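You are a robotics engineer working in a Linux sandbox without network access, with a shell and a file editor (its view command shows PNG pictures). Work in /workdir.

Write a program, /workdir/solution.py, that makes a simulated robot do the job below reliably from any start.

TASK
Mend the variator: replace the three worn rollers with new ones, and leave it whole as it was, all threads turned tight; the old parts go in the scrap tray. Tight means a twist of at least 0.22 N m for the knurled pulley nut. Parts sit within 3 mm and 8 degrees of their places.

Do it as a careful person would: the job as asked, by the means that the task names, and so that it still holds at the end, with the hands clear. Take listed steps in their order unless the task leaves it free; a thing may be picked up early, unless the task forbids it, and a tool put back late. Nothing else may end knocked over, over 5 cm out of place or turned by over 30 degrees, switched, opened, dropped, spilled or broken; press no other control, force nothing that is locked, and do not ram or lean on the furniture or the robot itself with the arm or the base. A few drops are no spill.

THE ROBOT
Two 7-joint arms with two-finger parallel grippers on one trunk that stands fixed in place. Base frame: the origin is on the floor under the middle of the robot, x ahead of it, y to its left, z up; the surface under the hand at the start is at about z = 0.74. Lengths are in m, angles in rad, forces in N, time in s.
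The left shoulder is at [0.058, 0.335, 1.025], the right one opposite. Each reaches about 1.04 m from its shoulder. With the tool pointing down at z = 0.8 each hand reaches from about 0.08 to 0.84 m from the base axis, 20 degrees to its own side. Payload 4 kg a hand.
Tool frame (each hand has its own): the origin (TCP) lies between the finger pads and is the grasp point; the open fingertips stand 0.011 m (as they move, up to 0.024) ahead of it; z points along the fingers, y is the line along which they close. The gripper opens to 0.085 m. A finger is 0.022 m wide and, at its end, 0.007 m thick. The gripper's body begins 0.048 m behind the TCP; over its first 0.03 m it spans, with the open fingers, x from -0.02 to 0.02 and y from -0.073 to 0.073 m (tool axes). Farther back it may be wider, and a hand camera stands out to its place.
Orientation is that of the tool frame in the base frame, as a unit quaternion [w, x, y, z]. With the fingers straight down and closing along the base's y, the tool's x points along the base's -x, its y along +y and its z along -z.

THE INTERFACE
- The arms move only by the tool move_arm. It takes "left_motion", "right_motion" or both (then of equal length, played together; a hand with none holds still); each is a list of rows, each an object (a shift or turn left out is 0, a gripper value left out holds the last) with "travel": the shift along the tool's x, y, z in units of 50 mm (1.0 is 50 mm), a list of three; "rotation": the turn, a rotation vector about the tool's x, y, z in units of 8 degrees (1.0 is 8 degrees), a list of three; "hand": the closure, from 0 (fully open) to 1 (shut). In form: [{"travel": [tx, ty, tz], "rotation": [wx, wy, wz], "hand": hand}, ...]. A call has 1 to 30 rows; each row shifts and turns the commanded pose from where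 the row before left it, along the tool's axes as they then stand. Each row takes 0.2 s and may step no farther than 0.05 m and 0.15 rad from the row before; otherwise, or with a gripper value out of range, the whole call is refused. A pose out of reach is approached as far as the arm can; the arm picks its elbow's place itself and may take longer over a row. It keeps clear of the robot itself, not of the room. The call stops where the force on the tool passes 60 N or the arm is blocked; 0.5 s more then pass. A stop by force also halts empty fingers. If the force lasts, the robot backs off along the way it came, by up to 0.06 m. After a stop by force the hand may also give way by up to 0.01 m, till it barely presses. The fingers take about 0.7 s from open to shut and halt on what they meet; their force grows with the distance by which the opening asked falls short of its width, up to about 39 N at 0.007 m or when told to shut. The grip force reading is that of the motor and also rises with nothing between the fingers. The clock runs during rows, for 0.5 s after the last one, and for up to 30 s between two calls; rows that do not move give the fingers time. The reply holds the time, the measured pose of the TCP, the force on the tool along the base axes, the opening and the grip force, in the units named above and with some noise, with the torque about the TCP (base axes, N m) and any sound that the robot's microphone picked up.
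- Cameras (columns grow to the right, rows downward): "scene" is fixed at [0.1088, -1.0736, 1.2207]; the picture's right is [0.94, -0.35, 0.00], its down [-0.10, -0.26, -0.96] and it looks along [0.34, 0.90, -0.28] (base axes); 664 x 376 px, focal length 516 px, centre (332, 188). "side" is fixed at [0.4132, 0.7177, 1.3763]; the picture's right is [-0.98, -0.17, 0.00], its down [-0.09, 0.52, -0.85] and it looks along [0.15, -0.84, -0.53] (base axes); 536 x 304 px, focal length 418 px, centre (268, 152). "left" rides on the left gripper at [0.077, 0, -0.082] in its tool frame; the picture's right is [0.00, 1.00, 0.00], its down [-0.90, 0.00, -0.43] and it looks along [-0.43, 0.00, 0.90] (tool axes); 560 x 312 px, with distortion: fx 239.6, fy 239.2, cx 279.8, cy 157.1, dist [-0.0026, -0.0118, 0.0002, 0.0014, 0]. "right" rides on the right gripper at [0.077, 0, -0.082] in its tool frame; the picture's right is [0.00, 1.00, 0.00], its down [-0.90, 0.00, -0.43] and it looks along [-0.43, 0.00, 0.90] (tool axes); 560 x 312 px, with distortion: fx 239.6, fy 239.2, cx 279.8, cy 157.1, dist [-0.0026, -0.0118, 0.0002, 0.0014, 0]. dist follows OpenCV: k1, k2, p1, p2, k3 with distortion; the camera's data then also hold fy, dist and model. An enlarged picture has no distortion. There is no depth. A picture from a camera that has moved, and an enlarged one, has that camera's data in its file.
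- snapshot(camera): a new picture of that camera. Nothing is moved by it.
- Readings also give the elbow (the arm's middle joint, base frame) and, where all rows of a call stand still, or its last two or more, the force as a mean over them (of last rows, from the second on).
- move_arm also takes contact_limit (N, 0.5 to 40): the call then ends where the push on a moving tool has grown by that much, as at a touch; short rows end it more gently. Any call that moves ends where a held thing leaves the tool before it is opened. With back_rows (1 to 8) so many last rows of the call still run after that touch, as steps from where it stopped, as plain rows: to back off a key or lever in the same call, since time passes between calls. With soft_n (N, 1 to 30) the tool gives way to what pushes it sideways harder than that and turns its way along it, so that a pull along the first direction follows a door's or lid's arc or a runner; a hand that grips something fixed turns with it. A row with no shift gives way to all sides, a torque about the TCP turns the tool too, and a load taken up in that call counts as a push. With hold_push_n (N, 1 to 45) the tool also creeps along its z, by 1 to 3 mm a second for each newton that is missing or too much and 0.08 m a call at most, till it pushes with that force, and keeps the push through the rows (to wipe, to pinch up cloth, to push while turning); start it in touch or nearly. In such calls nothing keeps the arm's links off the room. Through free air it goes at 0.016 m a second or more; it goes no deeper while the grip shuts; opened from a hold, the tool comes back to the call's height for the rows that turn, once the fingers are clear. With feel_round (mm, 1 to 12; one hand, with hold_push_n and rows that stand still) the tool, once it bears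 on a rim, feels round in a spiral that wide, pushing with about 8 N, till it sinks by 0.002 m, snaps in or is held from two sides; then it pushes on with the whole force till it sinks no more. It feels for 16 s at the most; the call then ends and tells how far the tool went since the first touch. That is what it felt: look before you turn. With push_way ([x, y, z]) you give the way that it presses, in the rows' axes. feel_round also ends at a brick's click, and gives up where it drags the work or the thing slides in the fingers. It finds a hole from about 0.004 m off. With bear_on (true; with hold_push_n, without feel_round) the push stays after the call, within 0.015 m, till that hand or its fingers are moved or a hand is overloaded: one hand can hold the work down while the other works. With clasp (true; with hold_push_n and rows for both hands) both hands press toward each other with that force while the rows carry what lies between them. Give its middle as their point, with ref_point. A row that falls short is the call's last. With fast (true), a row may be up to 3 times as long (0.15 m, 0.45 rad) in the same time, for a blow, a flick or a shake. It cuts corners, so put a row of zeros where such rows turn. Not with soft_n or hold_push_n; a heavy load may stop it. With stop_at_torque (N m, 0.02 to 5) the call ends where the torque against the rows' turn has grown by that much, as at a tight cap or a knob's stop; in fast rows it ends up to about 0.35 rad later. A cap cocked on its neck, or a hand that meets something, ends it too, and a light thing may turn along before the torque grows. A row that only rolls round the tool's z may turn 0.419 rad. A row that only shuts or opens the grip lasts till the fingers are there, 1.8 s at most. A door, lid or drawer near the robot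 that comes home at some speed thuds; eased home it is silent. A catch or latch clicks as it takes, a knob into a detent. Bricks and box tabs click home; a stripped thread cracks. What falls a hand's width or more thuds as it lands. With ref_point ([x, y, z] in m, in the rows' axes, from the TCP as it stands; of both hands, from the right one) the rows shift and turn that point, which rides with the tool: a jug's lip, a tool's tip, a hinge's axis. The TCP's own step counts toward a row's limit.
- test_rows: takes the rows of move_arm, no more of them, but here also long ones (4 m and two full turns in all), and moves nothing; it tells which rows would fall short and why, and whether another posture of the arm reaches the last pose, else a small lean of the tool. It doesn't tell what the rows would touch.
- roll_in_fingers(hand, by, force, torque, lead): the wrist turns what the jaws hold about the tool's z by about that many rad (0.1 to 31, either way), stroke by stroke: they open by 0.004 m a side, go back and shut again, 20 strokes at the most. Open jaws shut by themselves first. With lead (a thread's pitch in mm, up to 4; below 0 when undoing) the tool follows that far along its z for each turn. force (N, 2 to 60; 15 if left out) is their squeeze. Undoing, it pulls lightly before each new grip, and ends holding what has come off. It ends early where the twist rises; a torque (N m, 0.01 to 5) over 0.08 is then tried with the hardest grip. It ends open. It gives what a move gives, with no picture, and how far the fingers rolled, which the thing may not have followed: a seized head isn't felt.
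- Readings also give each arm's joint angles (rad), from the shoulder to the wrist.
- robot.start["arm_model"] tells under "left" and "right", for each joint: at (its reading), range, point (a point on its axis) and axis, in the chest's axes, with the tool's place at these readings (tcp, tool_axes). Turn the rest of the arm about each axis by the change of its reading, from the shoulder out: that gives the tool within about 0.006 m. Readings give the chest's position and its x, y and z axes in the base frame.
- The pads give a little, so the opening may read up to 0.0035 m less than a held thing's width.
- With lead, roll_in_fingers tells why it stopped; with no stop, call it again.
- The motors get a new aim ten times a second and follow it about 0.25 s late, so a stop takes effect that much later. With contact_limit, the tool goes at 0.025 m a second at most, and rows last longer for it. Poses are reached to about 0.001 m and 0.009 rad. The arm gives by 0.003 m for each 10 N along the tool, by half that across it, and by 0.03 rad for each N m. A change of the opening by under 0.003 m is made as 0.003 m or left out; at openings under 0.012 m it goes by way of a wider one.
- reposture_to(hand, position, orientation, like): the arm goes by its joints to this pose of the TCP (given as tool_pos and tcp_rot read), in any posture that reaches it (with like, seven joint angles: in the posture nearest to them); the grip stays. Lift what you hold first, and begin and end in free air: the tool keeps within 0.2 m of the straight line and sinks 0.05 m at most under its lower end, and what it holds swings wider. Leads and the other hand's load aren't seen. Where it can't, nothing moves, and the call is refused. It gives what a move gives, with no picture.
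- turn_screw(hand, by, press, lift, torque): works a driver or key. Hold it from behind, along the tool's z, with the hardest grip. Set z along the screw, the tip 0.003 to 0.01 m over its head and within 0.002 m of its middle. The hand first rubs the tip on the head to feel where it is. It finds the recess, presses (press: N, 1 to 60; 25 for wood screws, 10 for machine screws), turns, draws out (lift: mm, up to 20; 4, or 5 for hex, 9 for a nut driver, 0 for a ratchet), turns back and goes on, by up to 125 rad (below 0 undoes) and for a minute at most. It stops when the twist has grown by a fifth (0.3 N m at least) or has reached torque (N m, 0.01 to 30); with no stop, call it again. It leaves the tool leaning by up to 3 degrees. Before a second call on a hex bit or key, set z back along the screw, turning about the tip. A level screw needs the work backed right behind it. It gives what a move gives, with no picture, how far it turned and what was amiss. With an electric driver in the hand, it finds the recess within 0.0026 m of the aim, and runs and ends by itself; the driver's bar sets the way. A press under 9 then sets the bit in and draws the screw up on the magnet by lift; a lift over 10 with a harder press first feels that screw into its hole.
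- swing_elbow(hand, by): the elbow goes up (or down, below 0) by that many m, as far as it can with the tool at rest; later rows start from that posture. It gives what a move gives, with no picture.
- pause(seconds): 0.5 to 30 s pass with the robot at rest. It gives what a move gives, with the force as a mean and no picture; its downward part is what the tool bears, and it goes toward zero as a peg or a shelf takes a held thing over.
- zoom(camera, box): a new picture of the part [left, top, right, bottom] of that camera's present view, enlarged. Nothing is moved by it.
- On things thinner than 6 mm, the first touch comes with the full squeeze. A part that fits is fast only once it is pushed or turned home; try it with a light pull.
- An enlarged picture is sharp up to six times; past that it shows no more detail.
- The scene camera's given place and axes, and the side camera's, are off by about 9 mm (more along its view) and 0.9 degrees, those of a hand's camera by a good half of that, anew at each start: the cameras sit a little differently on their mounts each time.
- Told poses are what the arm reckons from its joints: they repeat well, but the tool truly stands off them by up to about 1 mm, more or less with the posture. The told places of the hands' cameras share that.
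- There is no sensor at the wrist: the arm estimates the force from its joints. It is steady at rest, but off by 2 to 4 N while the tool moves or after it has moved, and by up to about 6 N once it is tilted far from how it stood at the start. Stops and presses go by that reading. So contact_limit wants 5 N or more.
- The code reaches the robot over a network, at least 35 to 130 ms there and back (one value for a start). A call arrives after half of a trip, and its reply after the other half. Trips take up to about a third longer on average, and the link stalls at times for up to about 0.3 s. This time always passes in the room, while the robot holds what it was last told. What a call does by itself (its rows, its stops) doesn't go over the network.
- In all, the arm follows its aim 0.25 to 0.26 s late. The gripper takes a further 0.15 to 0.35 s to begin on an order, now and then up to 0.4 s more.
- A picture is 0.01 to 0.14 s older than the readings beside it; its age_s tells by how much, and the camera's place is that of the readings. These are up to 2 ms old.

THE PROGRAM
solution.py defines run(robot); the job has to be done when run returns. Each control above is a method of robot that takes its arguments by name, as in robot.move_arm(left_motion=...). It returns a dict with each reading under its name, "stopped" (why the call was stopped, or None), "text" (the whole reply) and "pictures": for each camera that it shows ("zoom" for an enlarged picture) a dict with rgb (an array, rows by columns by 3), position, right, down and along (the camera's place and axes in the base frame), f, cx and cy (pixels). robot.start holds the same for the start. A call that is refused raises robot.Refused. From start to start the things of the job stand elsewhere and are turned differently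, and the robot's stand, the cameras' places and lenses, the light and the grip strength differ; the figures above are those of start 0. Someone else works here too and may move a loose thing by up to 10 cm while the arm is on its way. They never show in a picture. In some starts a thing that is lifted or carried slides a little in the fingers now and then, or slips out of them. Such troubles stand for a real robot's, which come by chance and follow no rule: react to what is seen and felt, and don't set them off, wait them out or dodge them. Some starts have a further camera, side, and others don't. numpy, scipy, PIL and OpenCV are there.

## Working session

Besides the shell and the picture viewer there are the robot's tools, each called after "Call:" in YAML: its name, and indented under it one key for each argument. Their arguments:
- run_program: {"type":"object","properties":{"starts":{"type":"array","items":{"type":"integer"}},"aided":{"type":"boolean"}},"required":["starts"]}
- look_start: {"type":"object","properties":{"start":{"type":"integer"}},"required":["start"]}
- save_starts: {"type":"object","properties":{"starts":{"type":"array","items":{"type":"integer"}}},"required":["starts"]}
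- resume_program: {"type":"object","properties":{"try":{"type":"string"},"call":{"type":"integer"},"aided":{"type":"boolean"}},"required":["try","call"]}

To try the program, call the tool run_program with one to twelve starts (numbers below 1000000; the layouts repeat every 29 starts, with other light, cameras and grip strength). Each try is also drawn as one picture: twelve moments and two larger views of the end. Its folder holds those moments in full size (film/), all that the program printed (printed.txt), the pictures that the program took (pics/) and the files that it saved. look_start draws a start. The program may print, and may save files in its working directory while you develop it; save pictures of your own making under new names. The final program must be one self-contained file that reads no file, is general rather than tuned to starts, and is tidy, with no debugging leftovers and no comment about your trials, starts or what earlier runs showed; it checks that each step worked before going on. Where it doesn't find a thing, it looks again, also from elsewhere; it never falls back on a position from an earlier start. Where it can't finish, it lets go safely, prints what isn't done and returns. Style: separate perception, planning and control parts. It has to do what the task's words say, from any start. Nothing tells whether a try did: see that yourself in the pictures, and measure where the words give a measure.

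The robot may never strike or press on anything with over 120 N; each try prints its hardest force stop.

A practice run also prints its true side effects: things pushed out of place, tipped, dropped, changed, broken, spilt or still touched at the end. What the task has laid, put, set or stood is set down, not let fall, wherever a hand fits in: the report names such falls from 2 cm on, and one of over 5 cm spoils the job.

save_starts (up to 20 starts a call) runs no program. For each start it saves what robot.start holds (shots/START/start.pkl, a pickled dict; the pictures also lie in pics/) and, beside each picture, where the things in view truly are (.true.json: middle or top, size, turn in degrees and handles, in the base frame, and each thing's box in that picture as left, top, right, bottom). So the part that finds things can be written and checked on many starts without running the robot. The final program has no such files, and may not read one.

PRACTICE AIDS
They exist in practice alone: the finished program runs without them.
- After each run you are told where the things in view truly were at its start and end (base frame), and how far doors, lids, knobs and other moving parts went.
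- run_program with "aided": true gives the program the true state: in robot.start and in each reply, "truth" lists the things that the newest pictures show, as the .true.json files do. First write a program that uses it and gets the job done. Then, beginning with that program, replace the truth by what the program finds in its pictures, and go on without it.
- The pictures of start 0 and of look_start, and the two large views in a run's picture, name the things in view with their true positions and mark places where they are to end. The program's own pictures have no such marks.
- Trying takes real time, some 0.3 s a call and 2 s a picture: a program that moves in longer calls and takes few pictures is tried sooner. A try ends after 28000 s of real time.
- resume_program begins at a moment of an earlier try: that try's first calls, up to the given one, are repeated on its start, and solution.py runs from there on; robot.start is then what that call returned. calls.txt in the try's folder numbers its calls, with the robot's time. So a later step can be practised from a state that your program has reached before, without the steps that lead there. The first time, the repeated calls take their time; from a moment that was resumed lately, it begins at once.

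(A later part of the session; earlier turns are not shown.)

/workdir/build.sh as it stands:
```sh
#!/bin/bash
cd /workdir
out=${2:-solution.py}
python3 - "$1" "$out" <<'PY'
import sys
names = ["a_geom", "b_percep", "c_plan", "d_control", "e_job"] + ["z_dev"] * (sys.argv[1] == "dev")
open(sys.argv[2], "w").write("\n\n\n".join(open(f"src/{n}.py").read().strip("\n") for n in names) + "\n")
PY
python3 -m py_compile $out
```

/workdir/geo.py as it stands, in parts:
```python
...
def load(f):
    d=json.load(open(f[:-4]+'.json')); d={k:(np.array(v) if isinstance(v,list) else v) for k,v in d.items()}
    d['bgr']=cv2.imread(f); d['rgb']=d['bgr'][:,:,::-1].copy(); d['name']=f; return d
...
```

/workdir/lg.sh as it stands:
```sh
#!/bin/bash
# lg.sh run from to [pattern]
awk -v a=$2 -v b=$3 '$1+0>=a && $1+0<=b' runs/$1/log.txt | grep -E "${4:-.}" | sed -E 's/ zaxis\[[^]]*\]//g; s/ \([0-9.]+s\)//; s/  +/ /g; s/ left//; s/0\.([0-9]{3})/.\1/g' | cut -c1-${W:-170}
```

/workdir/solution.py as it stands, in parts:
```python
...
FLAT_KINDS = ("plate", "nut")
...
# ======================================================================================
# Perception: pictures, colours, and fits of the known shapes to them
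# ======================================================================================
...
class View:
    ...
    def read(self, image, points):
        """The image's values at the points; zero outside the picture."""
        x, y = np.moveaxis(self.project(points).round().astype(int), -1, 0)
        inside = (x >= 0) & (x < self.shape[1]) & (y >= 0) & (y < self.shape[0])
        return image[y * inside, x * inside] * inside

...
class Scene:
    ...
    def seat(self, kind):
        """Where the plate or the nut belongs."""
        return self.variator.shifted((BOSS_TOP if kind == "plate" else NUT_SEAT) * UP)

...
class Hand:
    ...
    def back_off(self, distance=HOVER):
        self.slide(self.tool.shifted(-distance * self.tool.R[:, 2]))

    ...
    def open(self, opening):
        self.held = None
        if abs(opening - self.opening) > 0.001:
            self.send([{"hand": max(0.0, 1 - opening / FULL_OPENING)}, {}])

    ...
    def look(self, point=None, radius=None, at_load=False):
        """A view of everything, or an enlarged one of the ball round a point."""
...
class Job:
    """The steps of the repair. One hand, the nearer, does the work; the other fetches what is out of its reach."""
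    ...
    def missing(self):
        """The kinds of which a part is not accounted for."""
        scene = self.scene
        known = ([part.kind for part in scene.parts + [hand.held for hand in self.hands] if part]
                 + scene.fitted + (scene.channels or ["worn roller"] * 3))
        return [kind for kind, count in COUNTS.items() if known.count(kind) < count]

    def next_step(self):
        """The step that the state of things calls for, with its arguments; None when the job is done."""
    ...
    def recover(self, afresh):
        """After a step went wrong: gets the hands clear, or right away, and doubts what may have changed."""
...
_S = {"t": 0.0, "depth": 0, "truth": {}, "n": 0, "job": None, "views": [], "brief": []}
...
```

```bash
cd /workdir && W=210 ./lg.sh 048_start141 380 610 "TROUBLE|>>|turn_over_nut|put_aside|grip |lift_nut|locate |locate_held|spot_drum|start_nut|find_missing|put_down|touch"
```

```text
 380.0 #126 locate nut:P(.6466,.3916,.7394|y-0.1) [V124, V126] .7399 -> P(.6467,.3909,.7396|y-0.1) 
 386.4 #130 touch P(.6460,.3907,.7658|y-0.0) .0030 -> False err_mm [-0.2 -0.2 0.6] F[0.2, 0.9, 1.4]
 388.1 #131 grip nut:P(.6460,.3907,.7396|y-0.1) G(P(.6460,.3907,.7658|y-0.0) o.047 w.034) at P(.6463,.3910,.7654|y0.3) tw3.08/3.06 o.0314 F[-0.5, 0.6, 0.9]
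 389.6 #132 start_nut 
 392.6 #134 locate_held nut:P(-.0003,.0004,.0258|y0.4) V134 -> P(.0003,.0001,.0250|y0.4) TRUE err_mm [ 0.2 -0.8 0.5] yaw 51.0 tilt 180
 401.6 #140 touch P(.6567,.1604,.8619|y-16.2) -> True err_mm [-0.6 0.4 -6.3] F[0.4, 0.2, 1.0]
 405.6 #141 >> move_arm ['the tool went since the first touch: [.0023, -.001, -.012]', 'stopped in row 3 (left hand): it sank and bears again, or is held from two sides; the commanded pose is now the measured o
 414.3 #149 lift_nut 
 416.2 #151 grip nut:P(.6598,.1595,.8310|y-0.1) G(P(.6598,.1595,.8572|y-16.2) o.047 w.034) at P(.6587,.1593,.8579|y-16.2) tw3.18/3.14 o.0314 F[-0.9, -0.5, -1.5]
 419.5 #153 touch P(.6590,.1599,.8760|y-16.2) .0040 -> False err_mm [ 0.3 0.9 -0.1] F[-0.1, 0.7, -2.3]
 419.5 #153 lift_nut -> True 
 419.5 #153 !! TROUBLE tighten_nut the nut has slid down without catching its thread 
 421.4 #154 put_aside
 421.4 #154 put_down P(.4990,-.0236,.7668|y-46.3) bench
 424.6 #157 locate_held nut:P(.0009,-.0006,.0269|y-16.1) V157 -> P(-.0002,.0000,.0274|y-16.1) TRUE err_mm [-1.2 0.3 -0.7] yaw 21.0 tilt 180
 431.6 #161 touch P(.5001,-.0240,.7643|y-46.3) .0025 -> False err_mm [-0.5 0.2 -3.1] F[-0.5, -0.5, 7.5]
 435.2 #163 turn_over_nut nut:P(.5000,-.0240,.7399|y-30.2)
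 442.2 #170 locate nut:P(.5000,-.0240,.7399|y-30.2) [V168, V170] .7399 -> P(.5002,-.0244,.7397|y-30.2) TRUE err_mm [-0.8 -0.4 -0.3] yaw 20.0 tilt 180
 449.6 #175 touch P(.5077,-.0168,.7661|y-135.0) .0030 -> False err_mm [ 0.4 -1.2 -0.2] F[0.2, -0.3, 2.3]
 451.3 #176 grip nut:P(.5005,-.0240,.7392|y-30.2) G(P(.5077,-.0168,.7661|y-135.0) o.054 w.034) at P(.5082,-.0178,.7666|y-135.0) tw1.31/0.82 o.0314 F[0.3, -0.8, 1.9]
 460.7 #181 touch P(.4879,-.0366,.7665|y-135.2) .0025 -> False err_mm [-2. -0.3 -2.3] F[-1.7, 0.9, 4.8]
 472.0 #186 touch P(.5131,-.0114,.7695|y-135.0) .0030 -> False err_mm [-0.2 0.6 -0.1] F[-0.5, -0.4, 2.4]
 473.8 #187 grip nut:P(.4956,-.0289,.7548|y-42.3) G(P(.5131,-.0114,.7695|y-135.0) o.054 w.034) at P(.5130,-.0108,.7695|y-135.4) tw1.28/0.82 o.0311 F[-0.8, -0.7, 2.7]
 475.0 #188 >> move_arm ['stopped in row 5 (left hand): the held thing the tool; the commanded pose is now the measured one']
 477.6 #190 !! TROUBLE turn_over_nut the nut slipped out of the fingers 
 477.6 #190 find_missing nut
 483.8 #194 spot_drum [V192, V194] nut mask .7399 
 493.6 #203 locate nut:P(.4973,-.0238,.7399|y0.0) [V201, V203] .7399 -> P(.5058,-.0186,.7567|y-136.2) TRUE err_mm [4.8 4.4 7.7] yaw -46.0 tilt 90
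 503.9 #209 touch P(.4911,-.0324,.7708|y-137.0) .0030 -> False err_mm [-0.1 0.6 0.2] F[0.6, -1.5, 0.7]
 506.1 #210 grip nut:P(.5053,-.0191,.7561|y-137.0) G(P(.4911,-.0324,.7708|y-137.0) o.046 w.034) at P(.4912,-.0325,.7707|y-137.1) tw2.41/2.29 o.0314 F[0.4, -1.5, -0.2]
 507.7 #211 put_aside
 507.7 #211 put_down P(.4983,.1582,.7725|y-73.9) bench
 510.5 #212 >> move_arm ['stopped in row 12 (left hand): the held thing the tool; the commanded pose is now the measured one']
 513.1 #214 !! TROUBLE travel the nut slipped out of the fingers 
 513.1 #214 find_missing nut
 519.5 #218 spot_drum [V216, V218] nut mask .7399 
 529.2 #227 locate nut:P(.5068,.0813,.7399|y0.0) [V225, V227] .7399 -> P(.5072,.0826,.7403|y0.0) TRUE err_mm [ 0.2 -0.4 0.3] yaw 55.0 tilt 180
 535.1 #231 touch P(.5070,.0829,.7666|y-30.0) .0030 -> False err_mm [ 0.2 -0. -0.3] F[0.0, -0.8, 1.5]
 536.7 #232 grip nut:P(.5070,.0829,.7403|y0.0) G(P(.5070,.0829,.7666|y-30.0) o.047 w.034) at P(.5071,.0828,.7669|y-30.1) tw3.41/3.12 o.0337 F[-0.5, -1.3, 0.9]
 538.2 #233 start_nut 
 541.0 #235 locate_held nut:P(-.0003,-.0002,.0266|y-30.1) V235 -> P(-.0003,.0000,.0264|y-30.1) TRUE err_mm [-1. -0.3 0.7] yaw 69.0 tilt 180
 546.5 #238 touch P(.6598,.1596,.8633|y-16.3) -> False err_mm [-0.4 0.1 0.3] F[0.5, 0.0, 0.5]
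 554.6 #244 lift_nut 
 556.5 #246 grip nut:P(.6598,.1595,.8312|y-0.1) G(P(.6598,.1595,.8572|y-16.2) o.047 w.034) at P(.6599,.1594,.8570|y-16.1) tw3.28/3.14 o.0337 F[-0.5, 0.6, 1.3]
 559.7 #248 touch P(.6594,.1599,.8813|y-16.1) .0040 -> False err_mm [ 0.4 0.8 -0.7] F[1.1, 0.3, -2.1]
 559.7 #248 lift_nut -> True 
 559.7 #248 !! TROUBLE tighten_nut the nut has slid down without catching its thread 
 559.7 #248 put_aside
 559.7 #248 put_down P(.5161,-.0241,.7656|y-46.1) bench
 562.8 #249 >> move_arm ['heard: thud', 'stopped in row 12 (left hand): the held thing the tool; the commanded pose is now the measured one']
 565.2 #251 !! TROUBLE travel the nut slipped out of the fingers 
 565.2 #251 find_missing nut
 570.9 #255 spot_drum [V253, V255] nut mask .7399 
 573.3 #257 turn_over_nut nut:P(.5216,-.0171,.7399|y0.0)
 582.1 #264 locate nut:P(.5216,-.0171,.7399|y0.0) [V262, V264] .7399 -> P(.5225,-.0178,.7401|y0.0) TRUE err_mm [-0.5 -0.8 0.1] yaw 20.0 tilt 180
 591.1 #268 !! TROUBLE take the nut has been moved 
 591.1 #268 turn_over_nut nut:P(.5225,-.0178,.7401|y0.0)
 594.6 #271 !! TROUBLE measure the nut is not where it was 
 594.6 #271 find_missing nut
 600.7 #275 spot_drum [V273, V275] nut mask .7399 
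```

```bash
cd /workdir && grep -n -E "43[0-9]\.[0-9]" runs/046_start136/calls.txt | cut -c1-160; cat > x12.py <<'E'

def EXPERIMENT(robot):
    job = Job(robot)
    scene = job.scene
    def until(cond, n=14):
        for _ in range(n):
            if cond():
                return
            step = job.next_step()
            try:
                step[0](*step[1:])
            except job.setbacks as t:
                print(f"[{step[0].__name__}: {t}]", end=" ")
                job.recover(False)
    def truth():
        job.hand.look()
        return [(t["centre"], t["tilt"]) for t in _S["truth"].get("knurled pulley nut", [])]
    print("begin", truth(), end=" ")
    job.hand.back_off(0.1)
    until(lambda: job.surveyed)
    job.nut_seat_z = scene.seat("nut").p[2]
    scene.channels = ["new roller", "sound roller"] * 3
    job.missing = lambda: [k for k in Job.missing(job) if k in FLAT_KINDS]
    print("surveyed", truth(), end=" ")
    until(lambda: job.tight, 25)
    print("end", job.tight, truth())
    _S["brief"].clear()
E
./build.sh dev && cat x12.py >> solution.py
```

```text
150:150 430.3 s move_arm
151:151 434.4 s move_arm
152:152 435.4 s pause
153:153 436.8 s move_arm
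154:154 438.2 s move_arm
155:155 439.2 s move_arm
156:156 439.3 s zoom
```

Call:
resume_program:
  try: "046_start136"
  call: 155
  aided: true

```text
start 136: the program crashed; ended at 439 s after 0 calls; force stops 0; side effects: none; picture: runs/049_start136/film.png
truly, at the start (base frame, m): blue roller middle [0.513, -0.014, 0.751], turned 71.0 degrees; yellow roller middle [0.643, 0.041, 0.801], turned -30.0 degrees; blue roller middle [0.408, -0.125, 0.751], turned -171.0 degrees; blue roller middle [0.49, 0.077, 0.751], turned -154.0 degrees; yellow roller middle [0.577, 0.041, 0.801], turned -150.0 degrees; ramp plate middle [0.611, 0.06, 0.822], turned -90.0 degrees; knurled pulley nut middle [0.61, 0.06, 0.838], turned -90.0 degrees; worn roller middle [0.61, 0.022, 0.801], turned -90.0 degrees; scrap tray top [0.627, -0.106, 0.744], turned -101.0 degrees; roller cradle middle [0.54, -0.16, 0.745], turned -90.0 degrees; scrap tray middle [0.627, -0.106, 0.754], turned -101.0 degrees
truly, at the end (base frame, m): blue roller middle [0.513, -0.014, 0.751], turned 71.0 degrees; yellow roller middle [0.643, 0.041, 0.801], turned -30.0 degrees; blue roller middle [0.408, -0.125, 0.751], turned -171.0 degrees; blue roller middle [0.49, 0.077, 0.751], turned -154.0 degrees; yellow roller middle [0.577, 0.041, 0.801], turned -150.0 degrees; ramp plate middle [0.61, 0.06, 0.822], turned -90.0 degrees; knurled pulley nut middle [0.612, 0.059, 0.845], turned 44.0 degrees; worn roller middle [0.61, 0.022, 0.801], turned -90.0 degrees; scrap tray top [0.627, -0.106, 0.744], turned -101.0 degrees; scrap tray middle [0.627, -0.106, 0.754], turned -101.0 degrees; roller cradle middle [0.68, 0.28, 0.745], turned -90.0 degrees; roller cradle middle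 [0.54, -0.16, 0.745], turned -90.0 degrees; leaflet middle [0.899, 0.077, 0.873], turned -84.0 degrees; roller cradle middle [0.73, -0.16, 0.745], turned -90.0 degrees
Traceback (most recent call last):
  File "solution.py", line 2606, in run
    s = job.scene
        ^^^^^^^^^
AttributeError: 'NoneType' object has no attribute 'scene'
```

Call:
save_starts:
  starts: [136]

```text
shots/136: start.pkl, pics/000_scene.true.json, pics/000_right.true.json, pics/000_left.true.json, pics/000_side.true.json
```

```bash
cd /workdir && tail -5 runs/049_start136/log.txt; python3 - <<'E'
import pickle,base64,zlib
s=pickle.load(open('shots/136/start.pkl','rb'))
s['pictures']={k:{**v,'rgb':v['rgb'][::1]} for k,v in s['pictures'].items() if k in('left','right')}
s.pop('truth',None)
blob=base64.b64encode(zlib.compress(pickle.dumps(s))).decode()
t=open('x12.py').read()
t=t.replace("    job = Job(robot)\n","""    import base64, zlib
    now = robot.start
    class R:
        start = _pickle.loads(zlib.decompress(base64.b64decode(BLOB)))
        def __getattr__(self, n):
            return getattr(robot, n)
    job = Job(R())
    for h in job.hands:
        h.readings = now
""")
open('x12b.py','w').write(t+f"\nBLOB = '{blob}'\n")
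E
./build.sh dev && cat x12b.py >> solution.py; ls -la solution.py
```

```text
  File "solution.py", line 1573, in __init__
    self.eye = Eye(robot.start["pictures"][side], self.told)
                   ~~~~~~~~~~~~~~~~~~~~~~~^^^^^^
KeyError: 'left'

-rw-r--r-- 1 agent agent 983616 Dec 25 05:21 solution.py
```

Call:
resume_program:
  try: "046_start136"
  call: 155
  aided: true

```text
start 136: the program ran to its end; ended at 898 s after 180 calls; force stops 0; side effects: none; picture: runs/051_start136/film.png
truly, at the start (base frame, m): blue roller middle [0.513, -0.014, 0.751], turned 71.0 degrees; yellow roller middle [0.643, 0.041, 0.801], turned -30.0 degrees; blue roller middle [0.408, -0.125, 0.751], turned -171.0 degrees; blue roller middle [0.49, 0.077, 0.751], turned -154.0 degrees; yellow roller middle [0.577, 0.041, 0.801], turned -150.0 degrees; ramp plate middle [0.611, 0.06, 0.822], turned -90.0 degrees; knurled pulley nut middle [0.61, 0.06, 0.838], turned -90.0 degrees; worn roller middle [0.61, 0.022, 0.801], turned -90.0 degrees; scrap tray top [0.627, -0.106, 0.744], turned -101.0 degrees; roller cradle middle [0.54, -0.16, 0.745], turned -90.0 degrees; scrap tray middle [0.627, -0.106, 0.754], turned -101.0 degrees
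truly, at the end (base frame, m): blue roller middle [0.513, -0.014, 0.751], turned 71.0 degrees; yellow roller middle [0.643, 0.041, 0.801], turned -30.0 degrees; blue roller middle [0.408, -0.125, 0.751], turned -171.0 degrees; blue roller middle [0.49, 0.077, 0.751], turned -154.0 degrees; yellow roller middle [0.577, 0.041, 0.801], turned -150.0 degrees; ramp plate middle [0.611, 0.06, 0.822], turned -90.0 degrees; knurled pulley nut middle [0.61, 0.06, 0.838], turned -106.0 degrees; worn roller middle [0.61, 0.022, 0.801], turned -90.0 degrees; scrap tray top [0.627, -0.106, 0.744], turned -101.0 degrees; scrap tray middle [0.627, -0.106, 0.754], turned -101.0 degrees; roller cradle middle [0.68, 0.28, 0.745], turned -90.0 degrees; roller cradle middle [0.54, -0.16, 0.745], turned -90.0 degrees; roller cradle middle [0.73, -0.16, 0.745], turned -90.0 degrees; leaflet middle [0.899, 0.077, 0.873], turned -84.0 degrees
begin [([0.612, 0.059, 0.845], 161)] surveyed [([0.612, 0.059, 0.845], 161)] [tighten_nut: the nut is not on the shaft] [tighten_nut: the nut has slid down without catching its thread] end True [([0.61, 0.06, 0.838], 0)]
898s END
```

```bash
cd /workdir && for d in runs/040_* runs/041_*; do echo -n "$(basename $d): "; grep -E "on_axis.* plate" $d/log.txt | sed -E 's/.*TRUE.*yaw (-?[0-9.]+) tilt.*/\1/' | cut -c1-8 | tr '\n' ' '; echo; done
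```

```text
040_start100: -90.0 -90.0 
040_start89: -90.0 -90.0 
040_start90: -90.0 -90.0 
040_start91: -90.0 -90.0 
040_start92: -90.0 -90.0 
040_start93: -90.0 -90.0 
040_start94: -90.0 -90.0 
040_start95: -90.0 -89.0 
040_start96: -90.0 -90.0 
040_start97: -90.0 -90.0 
040_start98: -90.0 -90.0 
040_start99: -90.0 -90.0 
041_start101: -90.0 -90.0 
041_start102: -90.0 -91.0 
041_start103: -90.0 -90.0 
041_start104: -90.0 -90.0 
041_start105: -90.0 -90.0 
041_start106: -90.0 -90.0 
041_start107: -90.0 -90.0 
041_start108: -90.0 -90.0 
041_start109: -90.0 -89.0 
041_start110: -90.0 -90.0 
041_start111: 
041_start95: -90.0 -90.0 
```

```bash
cd /workdir && python3 - <<'E'
import json
d=json.load(open('shots/136/pics/000_side.true.json'))
for t in (d if isinstance(d,list) else d.get('things',d)):
    if isinstance(t,dict) and any(k in t.get('name','') for k in ('plate','nut','blue')): print(t)
E
```

```text
{'name': 'blue roller', 'centre': [0.513, -0.014, 0.751], 'size': [0.023, 0.018, 0.023], 'yaw': 71.0, 'tilt': 0, 'foot_top_z': [0.74, 0.763], 'box': [282, 195, 294, 207]}
{'name': 'blue roller', 'centre': [0.408, -0.125, 0.751], 'size': [0.023, 0.018, 0.023], 'yaw': -171.0, 'tilt': 0, 'foot_top_z': [0.74, 0.763], 'box': [337, 170, 347, 182]}
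{'name': 'blue roller', 'centre': [0.49, 0.077, 0.751], 'size': [0.023, 0.018, 0.023], 'yaw': -154.0, 'tilt': 0, 'foot_top_z': [0.74, 0.763], 'box': [281, 229, 293, 242]}
{'name': 'ramp plate', 'centre': [0.611, 0.06, 0.822], 'size': [0.114, 0.115, 0.017], 'yaw': -90.0, 'tilt': 0, 'foot_top_z': [0.814, 0.831], 'box': [209, 177, 263, 221]}
{'name': 'knurled pulley nut', 'centre': [0.61, 0.06, 0.838], 'size': [0.034, 0.034, 0.014], 'yaw': -90.0, 'tilt': 0, 'foot_top_z': [0.831, 0.845], 'box': [227, 183, 244, 200]}
```

```bash
cd /workdir && ./build.sh && cp solution.py final_v3.py && awk 'length>120' solution.py | wc -l; wc -l solution.py; grep -n -i -E "truth|debug|TODO|open\(\"|pickle|start [0-9]|trial" solution.py; python3 -m pyflakes solution.py 2>&1 | head; python3 -c "import runpy;runpy.run_path('solution.py')"
```

```text
0
2373 solution.py
python3.13: No module named pyflakes
```

Call:
run_program:
  starts: [147,148,149,150,151,152,153,154,155,156,157,158]

```text
start 147: the program ran to its end; ended at 837 s after 282 calls; force stops 0; side effects: none; picture: runs/052_start147/film.png
truly, at the start (base frame, m): blue roller middle [0.518, 0.109, 0.752], turned -7.0 degrees; blue roller middle [0.4, -0.059, 0.751], turned 81.0 degrees; blue roller middle [0.464, -0.003, 0.751], turned -47.0 degrees; yellow roller middle [0.577, 0.091, 0.801], turned -150.0 degrees; ramp plate middle [0.61, 0.11, 0.822], turned -90.0 degrees; knurled pulley nut middle [0.61, 0.11, 0.838], turned -90.0 degrees; worn roller middle [0.61, 0.072, 0.801], turned -90.0 degrees; scrap tray top [0.638, -0.12, 0.744], turned -102.0 degrees; roller cradle middle [0.54, -0.11, 0.745], turned -90.0 degrees; scrap tray middle [0.638, -0.12, 0.754], turned -102.0 degrees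; roller cradle middle [0.73, -0.11, 0.745], turned -90.0 degrees; roller cradle middle [0.68, 0.33, 0.745], turned -90.0 degrees
truly, at the end (base frame, m): blue roller middle [0.644, 0.129, 0.801], turned 30.0 degrees; yellow roller middle [0.643, 0.091, 0.801], turned -30.0 degrees; blue roller middle [0.578, 0.129, 0.801], turned 150.0 degrees; blue roller middle [0.61, 0.072, 0.801], turned -90.0 degrees; yellow roller middle [0.577, 0.091, 0.801], turned -150.0 degrees; ramp plate middle [0.611, 0.111, 0.822], turned -90.0 degrees; knurled pulley nut middle [0.61, 0.11, 0.838], turned -113.0 degrees; worn roller middle [0.631, -0.153, 0.756], turned -90.0 degrees; worn roller middle [0.626, -0.091, 0.755], turned -23.0 degrees; worn roller middle [0.638, -0.123, 0.755], turned 90.0 degrees; scrap tray top [0.638, -0.12, 0.744], turned -102.0 degrees; roller cradle middle [0.68, 0.33, 0.745], turned -90.0 degrees

start 148: the program ran to its end; ended at 832 s after 278 calls; force stops 0; side effects: none; picture: runs/052_start148/film.png
truly, at the start (base frame, m): blue roller middle [0.4, 0.062, 0.751], turned -32.0 degrees; blue roller middle [0.731, 0.202, 0.751], turned 29.0 degrees; blue roller middle [0.577, -0.117, 0.751], turned -158.0 degrees; yellow roller middle [0.577, 0.191, 0.801], turned -150.0 degrees; ramp plate middle [0.61, 0.21, 0.822], turned -90.0 degrees; knurled pulley nut middle [0.61, 0.21, 0.838], turned -90.0 degrees; worn roller middle [0.61, 0.172, 0.801], turned -90.0 degrees; scrap tray top [0.635, -0.004, 0.744], turned -107.0 degrees; roller cradle middle [0.54, -0.01, 0.745], turned -90.0 degrees; scrap tray middle [0.635, -0.004, 0.754], turned -107.0 degrees; roller cradle middle [0.73, -0.01, 0.745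], turned -90.0 degrees
truly, at the end (base frame, m): blue roller middle [0.643, 0.229, 0.801], turned 31.0 degrees; blue roller middle [0.577, 0.229, 0.801], turned -29.0 degrees; blue roller middle [0.61, 0.172, 0.801], turned 91.0 degrees; yellow roller middle [0.577, 0.191, 0.801], turned -150.0 degrees; ramp plate middle [0.611, 0.21, 0.822], turned -90.0 degrees; knurled pulley nut middle [0.61, 0.21, 0.838], turned -74.0 degrees; worn roller middle [0.608, -0.025, 0.755], turned -23.0 degrees; worn roller middle [0.647, 0.036, 0.755], turned 68.0 degrees; worn roller middle [0.639, 0.009, 0.755], turned 68.0 degrees; scrap tray top [0.635, -0.004, 0.744], turned -107.0 degrees; roller cradle middle [0.68, 0.43, 0.745], turned -90.0 degrees

start 149: the program ran to its end; ended at 838 s after 281 calls; force stops 0; side effects: none; picture: runs/052_start149/film.png
truly, at the start (base frame, m): blue roller middle [0.516, -0.013, 0.751], turned -109.0 degrees; blue roller middle [0.632, 0.17, 0.751], turned -142.0 degrees; blue roller middle [0.548, 0.121, 0.751], turned -51.0 degrees; yellow roller middle [0.627, 0.041, 0.801], turned -150.0 degrees; ramp plate middle [0.661, 0.06, 0.822], turned -90.0 degrees; knurled pulley nut middle [0.66, 0.06, 0.838], turned -90.0 degrees; worn roller middle [0.66, 0.022, 0.801], turned -90.0 degrees; scrap tray top [0.668, -0.123, 0.744], turned -91.0 degrees; roller cradle middle [0.59, -0.16, 0.745], turned -90.0 degrees; scrap tray middle [0.668, -0.123, 0.754], turned -91.0 degrees
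truly, at the end (base frame, m): blue roller middle [0.627, 0.078, 0.801], turned -29.0 degrees; blue roller middle [0.661, 0.021, 0.801], turned -90.0 degrees; blue roller middle [0.693, 0.079, 0.801], turned 31.0 degrees; yellow roller middle [0.627, 0.041, 0.801], turned -150.0 degrees; ramp plate middle [0.66, 0.06, 0.822], turned -90.0 degrees; knurled pulley nut middle [0.66, 0.06, 0.838], turned 44.0 degrees; worn roller middle [0.681, -0.151, 0.756], turned -23.0 degrees; worn roller middle [0.669, -0.097, 0.755], turned -72.0 degrees; worn roller middle [0.668, -0.122, 0.755], turned 89.0 degrees; scrap tray top [0.668, -0.123, 0.744], turned -91.0 degrees; roller cradle middle [0.73, 0.28, 0.745], turned -90.0 degrees
Trying again: the place for the worn roller is not free.

start 150: the program ran to its end; ended at 838 s after 282 calls; force stops 0; side effects: none; picture: runs/052_start150/film.png
truly, at the start (base frame, m): blue roller middle [0.563, 0.252, 0.751], turned 104.0 degrees; yellow roller middle [0.643, 0.091, 0.801], turned -30.0 degrees; blue roller middle [0.481, 0.077, 0.751], turned 55.0 degrees; yellow roller middle [0.61, 0.148, 0.801], turned 90.0 degrees; blue roller middle [0.689, 0.008, 0.751], turned 85.0 degrees; yellow roller middle [0.577, 0.091, 0.801], turned -150.0 degrees; ramp plate middle [0.61, 0.11, 0.822], turned -90.0 degrees; knurled pulley nut middle [0.61, 0.11, 0.838], turned -90.0 degrees; worn roller middle [0.61, 0.072, 0.801], turned -90.0 degrees; scrap tray top [0.643, -0.098, 0.744], turned -89.0 degrees; roller cradle middle [0.54, -0.11, 0.745], turned -90.0 degrees; scrap tray middle [0.643, -0.098, 0.754], turned -89.0 degrees; roller cradle middle [0.68, 0.33, 0.745], turned -90.0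 degrees; roller cradle middle [0.73, -0.11, 0.745], turned -90.0 degrees
truly, at the end (base frame, m): blue roller middle [0.578, 0.129, 0.801], turned 151.0 degrees; yellow roller middle [0.643, 0.091, 0.801], turned -30.0 degrees; blue roller middle [0.642, 0.129, 0.801], turned 30.0 degrees; yellow roller middle [0.61, 0.148, 0.801], turned 90.0 degrees; blue roller middle [0.611, 0.072, 0.801], turned 90.0 degrees; yellow roller middle [0.577, 0.091, 0.801], turned -150.0 degrees; ramp plate middle [0.611, 0.11, 0.822], turned -90.0 degrees; knurled pulley nut middle [0.61, 0.11, 0.838], turned -90.0 degrees; worn roller middle [0.666, -0.098, 0.755], turned -22.0 degrees; worn roller middle [0.644, -0.056, 0.755], turned -90.0 degrees; worn roller middle [0.624, -0.098, 0.755], turned 157.0 degrees; scrap tray top [0.643, -0.098, 0.744], turned -89.0 degrees; roller cradle middle [0.68, 0.33, 0.745], turned -90.0 degrees

start 151: the program ran to its end; ended at 876 s after 299 calls; force stops 0; side effects: none; picture: runs/052_start151/film.png
truly, at the start (base frame, m): blue roller middle [0.755, -0.223, 0.751], turned 119.0 degrees; yellow roller middle [0.693, 0.091, 0.801], turned -30.0 degrees; blue roller middle [0.516, -0.144, 0.751], turned -29.0 degrees; blue roller middle [0.547, 0.063, 0.751], turned 77.0 degrees; yellow roller middle [0.627, 0.091, 0.801], turned -150.0 degrees; ramp plate middle [0.661, 0.11, 0.822], turned -90.0 degrees; knurled pulley nut middle [0.66, 0.11, 0.838], turned -90.0 degrees; worn roller middle [0.66, 0.072, 0.801], turned -90.0 degrees; scrap tray top [0.682, -0.119, 0.744], turned -93.0 degrees; roller cradle middle [0.59, -0.11, 0.745], turned -90.0 degrees; roller cradle middle [0.73, 0.33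, 0.745], turned -90.0 degrees; scrap tray middle [0.682, -0.119, 0.754], turned -93.0 degrees
truly, at the end (base frame, m): blue roller middle [0.66, 0.071, 0.801], turned 90.0 degrees; yellow roller middle [0.693, 0.091, 0.801], turned -30.0 degrees; blue roller middle [0.628, 0.129, 0.801], turned -30.0 degrees; blue roller middle [0.693, 0.128, 0.801], turned -150.0 degrees; yellow roller middle [0.627, 0.091, 0.801], turned -150.0 degrees; ramp plate middle [0.66, 0.11, 0.822], turned -90.0 degrees; knurled pulley nut middle [0.66, 0.11, 0.838], turned 88.0 degrees; worn roller middle [0.694, -0.131, 0.756], turned -23.0 degrees; worn roller middle [0.685, -0.095, 0.755], turned -45.0 degrees; worn roller middle [0.652, -0.133, 0.756], turned -180.0 degrees; scrap tray top [0.682, -0.119, 0.744], turned -93.0 degrees; roller cradle middle [0.73, 0.33, 0.745], turned -90.0 degrees
Trying again: the nut slipped out of the fingers.

start 152: the program ran to its end; ended at 959 s after 370 calls; force stops 0; side effects: none; picture: runs/052_start152/film.png
truly, at the start (base frame, m): blue roller middle [0.596, 0.047, 0.751], turned -115.0 degrees; yellow roller middle [0.693, 0.141, 0.801], turned -30.0 degrees; blue roller middle [0.414, -0.089, 0.751], turned 26.0 degrees; blue roller middle [0.538, -0.073, 0.751], turned 62.0 degrees; yellow roller middle [0.627, 0.141, 0.801], turned -150.0 degrees; ramp plate middle [0.661, 0.16, 0.822], turned -90.0 degrees; knurled pulley nut middle [0.66, 0.16, 0.838], turned -90.0 degrees; worn roller middle [0.66, 0.122, 0.801], turned -90.0 degrees; scrap tray top [0.683, -0.043, 0.744], turned -99.0 degrees; roller cradle middle [0.59, -0.06, 0.745], turned -90.0 degrees; roller cradle middle [0.73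, 0.38, 0.745], turned -90.0 degrees; scrap tray middle [0.683, -0.043, 0.754], turned -99.0 degrees
truly, at the end (base frame, m): blue roller middle [0.628, 0.179, 0.801], turned -30.0 degrees; yellow roller middle [0.693, 0.141, 0.801], turned -30.0 degrees; blue roller middle [0.694, 0.18, 0.801], turned 30.0 degrees; blue roller middle [0.66, 0.122, 0.801], turned 90.0 degrees; yellow roller middle [0.627, 0.141, 0.801], turned -150.0 degrees; ramp plate middle [0.661, 0.16, 0.822], turned -90.0 degrees; knurled pulley nut middle [0.66, 0.16, 0.838], turned -121.0 degrees; worn roller middle [0.705, -0.047, 0.755], turned -22.0 degrees; worn roller middle [0.691, -0.003, 0.755], turned 68.0 degrees; worn roller middle [0.664, -0.041, 0.755], turned 157.0 degrees; scrap tray top [0.683, -0.043, 0.744], turned -99.0 degrees; roller cradle middle [0.73, 0.38, 0.745], turned -90.0 degrees
Trying again: the new roller does not go in.
Trying again: the new roller has been moved.
Trying again: the new roller is not where it was.
Trying again: the nut slipped out of the fingers.

start 153: the program ran to its end; ended at 931 s after 310 calls; force stops 0; side effects: none; picture: runs/052_start153/film.png
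truly, at the start (base frame, m): blue roller middle [0.439, 0.055, 0.751], turned -110.0 degrees; blue roller middle [0.76, 0.138, 0.751], turned -131.0 degrees; yellow roller middle [0.61, 0.148, 0.801], turned 90.0 degrees; blue roller middle [0.539, 0.009, 0.751], turned -158.0 degrees; yellow roller middle [0.577, 0.091, 0.801], turned -150.0 degrees; ramp plate middle [0.611, 0.11, 0.822], turned -90.0 degrees; knurled pulley nut middle [0.61, 0.11, 0.838], turned -90.0 degrees; worn roller middle [0.61, 0.072, 0.801], turned -90.0 degrees; worn roller middle [0.577, 0.129, 0.801], turned 150.0 degrees; scrap tray top [0.651, -0.083, 0.744], turned -89.0 degrees; roller cradle middle [0.54, -0.11, 0.745], turned -90.0 degrees; scrap tray middle [0.651, -0.083, 0.754], turned -89.0 degrees; roller cradle middle [0.73, -0.11, 0.745], turned -90.0 degrees; roller cradle middle [0.68, 0.33, 0.745], turned -90.0 degrees
truly, at the end (base frame, m): blue roller middle [0.643, 0.129, 0.801], turned 30.0 degrees; blue roller middle [0.61, 0.073, 0.801], turned 90.0 degrees; yellow roller middle [0.61, 0.148, 0.801], turned 90.0 degrees; blue roller middle [0.578, 0.129, 0.801], turned -29.0 degrees; ramp plate middle [0.611, 0.11, 0.822], turned -90.0 degrees; knurled pulley nut middle [0.61, 0.11, 0.838], turned 69.0 degrees; worn roller middle [0.633, -0.111, 0.755], turned 1.0 degrees; worn roller middle [0.652, -0.043, 0.755], turned -90.0 degrees; worn roller middle [0.651, -0.071, 0.755], turned 90.0 degrees; scrap tray top [0.651, -0.083, 0.744], turned -89.0 degrees; roller cradle middle [0.68, 0.33, 0.745], turned -90.0 degrees
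Trying again: the new roller slipped out of the fingers.

start 154: the program ran to its end; ended at 903 s after 311 calls; force stops 0; side effects: none; picture: runs/052_start154/film.png
truly, at the start (base frame, m): blue roller middle [0.714, 0.112, 0.751], turned -43.0 degrees; blue roller middle [0.421, -0.064, 0.751], turned 30.0 degrees; blue roller middle [0.684, -0.028, 0.751], turned 15.0 degrees; yellow roller middle [0.577, 0.041, 0.801], turned -150.0 degrees; ramp plate middle [0.611, 0.06, 0.822], turned -90.0 degrees; knurled pulley nut middle [0.61, 0.06, 0.838], turned -90.0 degrees; worn roller middle [0.61, 0.022, 0.801], turned -90.0 degrees; worn roller middle [0.577, 0.079, 0.801], turned 150.0 degrees; scrap tray top [0.642, -0.168, 0.744], turned -100.0 degrees; roller cradle middle [0.54, -0.16, 0.745], turned -90.0 degrees; scrap tray middle [0.642, -0.168, 0.754], turned -100.0 degrees; roller cradle middle [0.68, 0.28, 0.745], turned -90.0 degrees; roller cradle middle [0.73, -0.16, 0.745], turned -90.0 degrees; leaflet middle [0.853, 0.153, 0.873], turned -91.0 degrees
truly, at the end (base frame, m): blue roller middle [0.578, 0.079, 0.801], turned -30.0 degrees; blue roller middle [0.643, 0.079, 0.801], turned 30.0 degrees; blue roller middle [0.61, 0.021, 0.801], turned -90.0 degrees; yellow roller middle [0.577, 0.041, 0.801], turned -150.0 degrees; ramp plate middle [0.611, 0.06, 0.822], turned -90.0 degrees; knurled pulley nut middle [0.61, 0.06, 0.838], turned 52.0 degrees; worn roller middle [0.61, -0.193, 0.756], turned -180.0 degrees; worn roller middle [0.649, -0.142, 0.755], turned -68.0 degrees; worn roller middle [0.643, -0.167, 0.755], turned 90.0 degrees; scrap tray top [0.642, -0.168, 0.744], turned -100.0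 degrees; roller cradle middle [0.68, 0.28, 0.745], turned -90.0 degrees

start 155: the program ran to its end; ended at 833 s after 272 calls; force stops 0; side effects: none; picture: runs/052_start155/film.png
truly, at the start (base frame, m): blue roller middle [0.775, -0.029, 0.751], turned 159.0 degrees; blue roller middle [0.548, 0.012, 0.751], turned -92.0 degrees; blue roller middle [0.765, 0.021, 0.751], turned -12.0 degrees; yellow roller middle [0.627, 0.041, 0.801], turned -150.0 degrees; ramp plate middle [0.66, 0.06, 0.822], turned -90.0 degrees; knurled pulley nut middle [0.66, 0.06, 0.838], turned -90.0 degrees; worn roller middle [0.66, 0.022, 0.801], turned -90.0 degrees; worn roller middle [0.627, 0.079, 0.801], turned 150.0 degrees; scrap tray top [0.695, -0.125, 0.744], turned -84.0 degrees; roller cradle middle [0.59, -0.16, 0.745], turned -90.0 degrees; scrap tray middle [0.695, -0.125, 0.754], turned -84.0 degrees; roller cradle middle [0.78, -0.16, 0.745], turned -90.0 degrees
truly, at the end (base frame, m): blue roller middle [0.66, 0.021, 0.801], turned 90.0 degrees; blue roller middle [0.692, 0.08, 0.801], turned 30.0 degrees; blue roller middle [0.626, 0.08, 0.801], turned -30.0 degrees; yellow roller middle [0.627, 0.041, 0.801], turned -150.0 degrees; ramp plate middle [0.66, 0.06, 0.822], turned -90.0 degrees; knurled pulley nut middle [0.66, 0.06, 0.838], turned -104.0 degrees; worn roller middle [0.691, -0.131, 0.756], turned -45.0 degrees; worn roller middle [0.703, -0.096, 0.756], turned 0.0 degrees; worn roller middle [0.664, -0.099, 0.756], turned -179.0 degrees; scrap tray top [0.695, -0.125, 0.744], turned -84.0 degrees; roller cradle middle [0.73, 0.28, 0.745], turned -90.0 degrees

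start 156: the program ran to its end; ended at 1050 s after 392 calls; force stops 0; side effects: none; picture: runs/052_start156/film.png
truly, at the start (base frame, m): blue roller middle [0.821, 0.08, 0.751], turned 152.0 degrees; blue roller middle [0.494, 0.033, 0.751], turned -155.0 degrees; blue roller middle [0.548, 0.024, 0.751], turned 114.0 degrees; yellow roller middle [0.677, 0.091, 0.801], turned -150.0 degrees; ramp plate middle [0.711, 0.11, 0.822], turned -90.0 degrees; knurled pulley nut middle [0.71, 0.11, 0.838], turned -90.0 degrees; worn roller middle [0.71, 0.072, 0.801], turned -90.0 degrees; worn roller middle [0.677, 0.129, 0.801], turned 150.0 degrees; scrap tray top [0.734, -0.133, 0.744], turned -83.0 degrees; roller cradle middle [0.64, -0.11, 0.745], turned -90.0 degrees; scrap tray middle [0.734, -0.133, 0.754], turned -83.0 degrees; roller cradle middle [0.78, 0.33, 0.745], turned -90.0 degrees
truly, at the end (base frame, m): blue roller middle [0.71, 0.071, 0.801], turned 89.0 degrees; blue roller middle [0.744, 0.129, 0.801], turned -150.0 degrees; blue roller middle [0.677, 0.129, 0.801], turned 150.0 degrees; yellow roller middle [0.677, 0.091, 0.801], turned -150.0 degrees; ramp plate middle [0.71, 0.11, 0.822], turned -90.0 degrees; knurled pulley nut middle [0.71, 0.11, 0.838], turned -100.0 degrees; worn roller middle [0.736, -0.148, 0.755], turned -23.0 degrees; worn roller middle [0.755, -0.105, 0.756], turned 0.0 degrees; worn roller middle [0.711, -0.108, 0.756], turned 180.0 degrees; scrap tray top [0.734, -0.133, 0.744], turned -83.0 degrees; roller cradle middle [0.78, 0.33, 0.745], turned -90.0 degrees
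Trying again: the nut slipped out of the fingers.
Trying again: the nut slipped out of the fingers.
Trying again: the nut has slid down without catching its thread.

start 157: the program ran to its end; ended at 876 s after 290 calls; force stops 0; side effects: none; picture: runs/052_start157/film.png
truly, at the start (base frame, m): blue roller middle [0.46, -0.127, 0.751], turned -82.0 degrees; blue roller middle [0.41, -0.158, 0.751], turned -96.0 degrees; yellow roller middle [0.61, 0.048, 0.801], turned 90.0 degrees; blue roller middle [0.368, -0.161, 0.751], turned 150.0 degrees; yellow roller middle [0.577, -0.009, 0.801], turned -150.0 degrees; ramp plate middle [0.61, 0.01, 0.822], turned -90.0 degrees; knurled pulley nut middle [0.61, 0.01, 0.838], turned -90.0 degrees; worn roller middle [0.61, -0.028, 0.801], turned -90.0 degrees; worn roller middle [0.643, 0.029, 0.801], turned 30.0 degrees; worn roller middle [0.577, 0.029, 0.801], turned 150.0 degrees; scrap tray top [0.626, -0.179, 0.744], turned -82.0 degrees; roller cradle middle [0.54, -0.21, 0.745], turned -90.0 degrees; scrap tray middle [0.626, -0.179, 0.754], turned -82.0 degrees; roller cradle middle [0.73, -0.21, 0.745], turned -90.0 degrees; roller cradle middle [0.68, 0.23, 0.745], turned -90.0 degrees; leaflet middle [0.848, 0.105, 0.873], turned -89.0 degrees
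truly, at the end (base frame, m): blue roller middle [0.61, -0.028, 0.801], turned -90.0 degrees; blue roller middle [0.578, 0.029, 0.801], turned -30.0 degrees; yellow roller middle [0.61, 0.048, 0.801], turned 90.0 degrees; blue roller middle [0.643, 0.029, 0.801], turned -150.0 degrees; ramp plate middle [0.611, 0.01, 0.822], turned -90.0 degrees; knurled pulley nut middle [0.61, 0.01, 0.838], turned 57.0 degrees; worn roller middle [0.629, -0.212, 0.756], turned -67.0 degrees; worn roller middle [0.624, -0.154, 0.755], turned -90.0 degrees; worn roller middle [0.626, -0.177, 0.755], turned 90.0 degrees; scrap tray top [0.626, -0.179, 0.744], turned -82.0 degrees; roller cradle middle [0.68, 0.23, 0.745], turned -90.0 degrees; roller cradle middle [0.54, -0.21, 0.745], turned -90.0 degrees
Trying again: the place for the worn roller is not free.

start 158: the program ran to its end; ended at 917 s after 319 calls; force stops 0; side effects: none; picture: runs/052_start158/film.png
truly, at the start (base frame, m): blue roller middle [0.506, -0.102, 0.751], turned -38.0 degrees; yellow roller middle [0.693, 0.091, 0.801], turned -30.0 degrees; blue roller middle [0.767, 0.194, 0.751], turned 12.0 degrees; blue roller middle [0.564, -0.011, 0.751], turned -118.0 degrees; yellow roller middle [0.627, 0.091, 0.801], turned -150.0 degrees; ramp plate middle [0.66, 0.11, 0.822], turned -90.0 degrees; knurled pulley nut middle [0.66, 0.11, 0.838], turned -90.0 degrees; worn roller middle [0.66, 0.072, 0.801], turned -90.0 degrees; scrap tray top [0.688, -0.102, 0.744], turned -94.0 degrees; roller cradle middle [0.59, -0.11, 0.745], turned -90.0 degrees; scrap tray middle [0.688, -0.102, 0.754], turned -94.0 degrees
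truly, at the end (base frame, m): blue roller middle [0.627, 0.129, 0.801], turned -29.0 degrees; yellow roller middle [0.693, 0.091, 0.801], turned -30.0 degrees; blue roller middle [0.661, 0.073, 0.801], turned -90.0 degrees; blue roller middle [0.692, 0.129, 0.801], turned 30.0 degrees; yellow roller middle [0.627, 0.091, 0.801], turned -150.0 degrees; ramp plate middle [0.661, 0.11, 0.822], turned -90.0 degrees; knurled pulley nut middle [0.66, 0.11, 0.838], turned 50.0 degrees; worn roller middle [0.701, -0.076, 0.756], turned 1.0 degrees; worn roller middle [0.673, -0.075, 0.755], turned 0.0 degrees; worn roller middle [0.668, -0.116, 0.755], turned 158.0 degrees; scrap tray top [0.688, -0.102, 0.744], turned -94.0 degrees; roller cradle middle [0.73, 0.33, 0.745], turned -90.0 degrees
Trying again: the plate does not go in.
```

View /workdir/runs/052_start156/film.png

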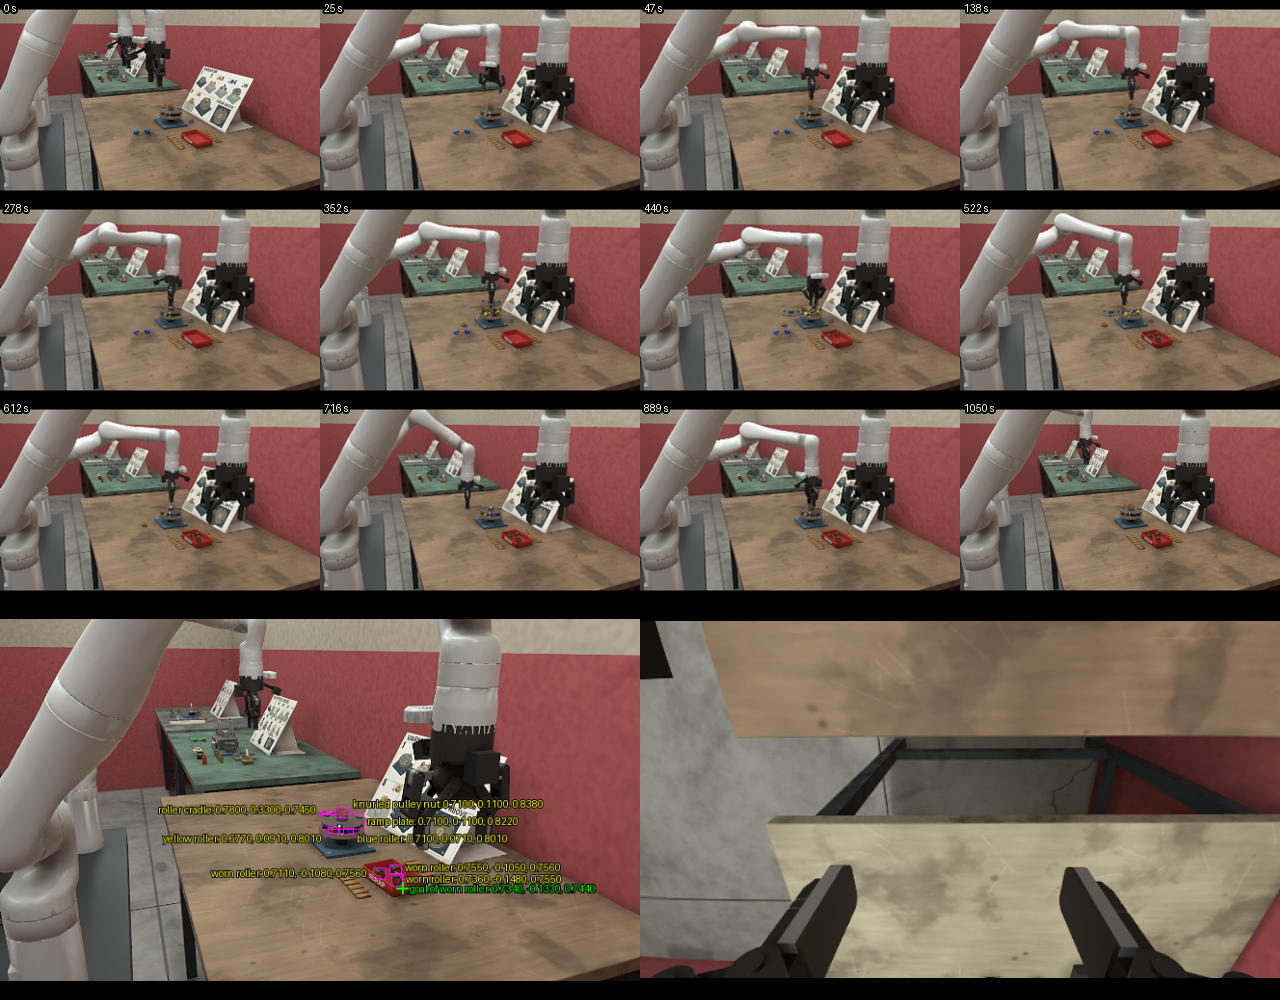

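```bash
cd /workdir; ls runs/052_start156; tail -25 runs/052_start156/calls.txt
```

```text
calls.txt
film
film.png
pics
printed.txt
solution.py
368 888.7 s roll_in_fingers
369 890.1 s move_arm
370 891.1 s move_arm
371 896.3 s move_arm
372 896.4 s zoom
373 898.9 s move_arm
374 900.4 s move_arm
375 966.1 s roll_in_fingers
376 967.5 s move_arm
377 968.7 s move_arm
378 974.1 s move_arm
379 974.2 s zoom
380 976.7 s move_arm
381 978.2 s move_arm
382 1022.6 s roll_in_fingers
383 1024.0 s move_arm
384 1025.2 s move_arm
385 1026.4 s move_arm
386 1026.5 s zoom
387 1028.9 s move_arm
388 1041.7 s roll_in_fingers
389 1043.1 s move_arm
390 1045.1 s move_arm
391 1045.2 s zoom
392 1050.3 s move_arm
```

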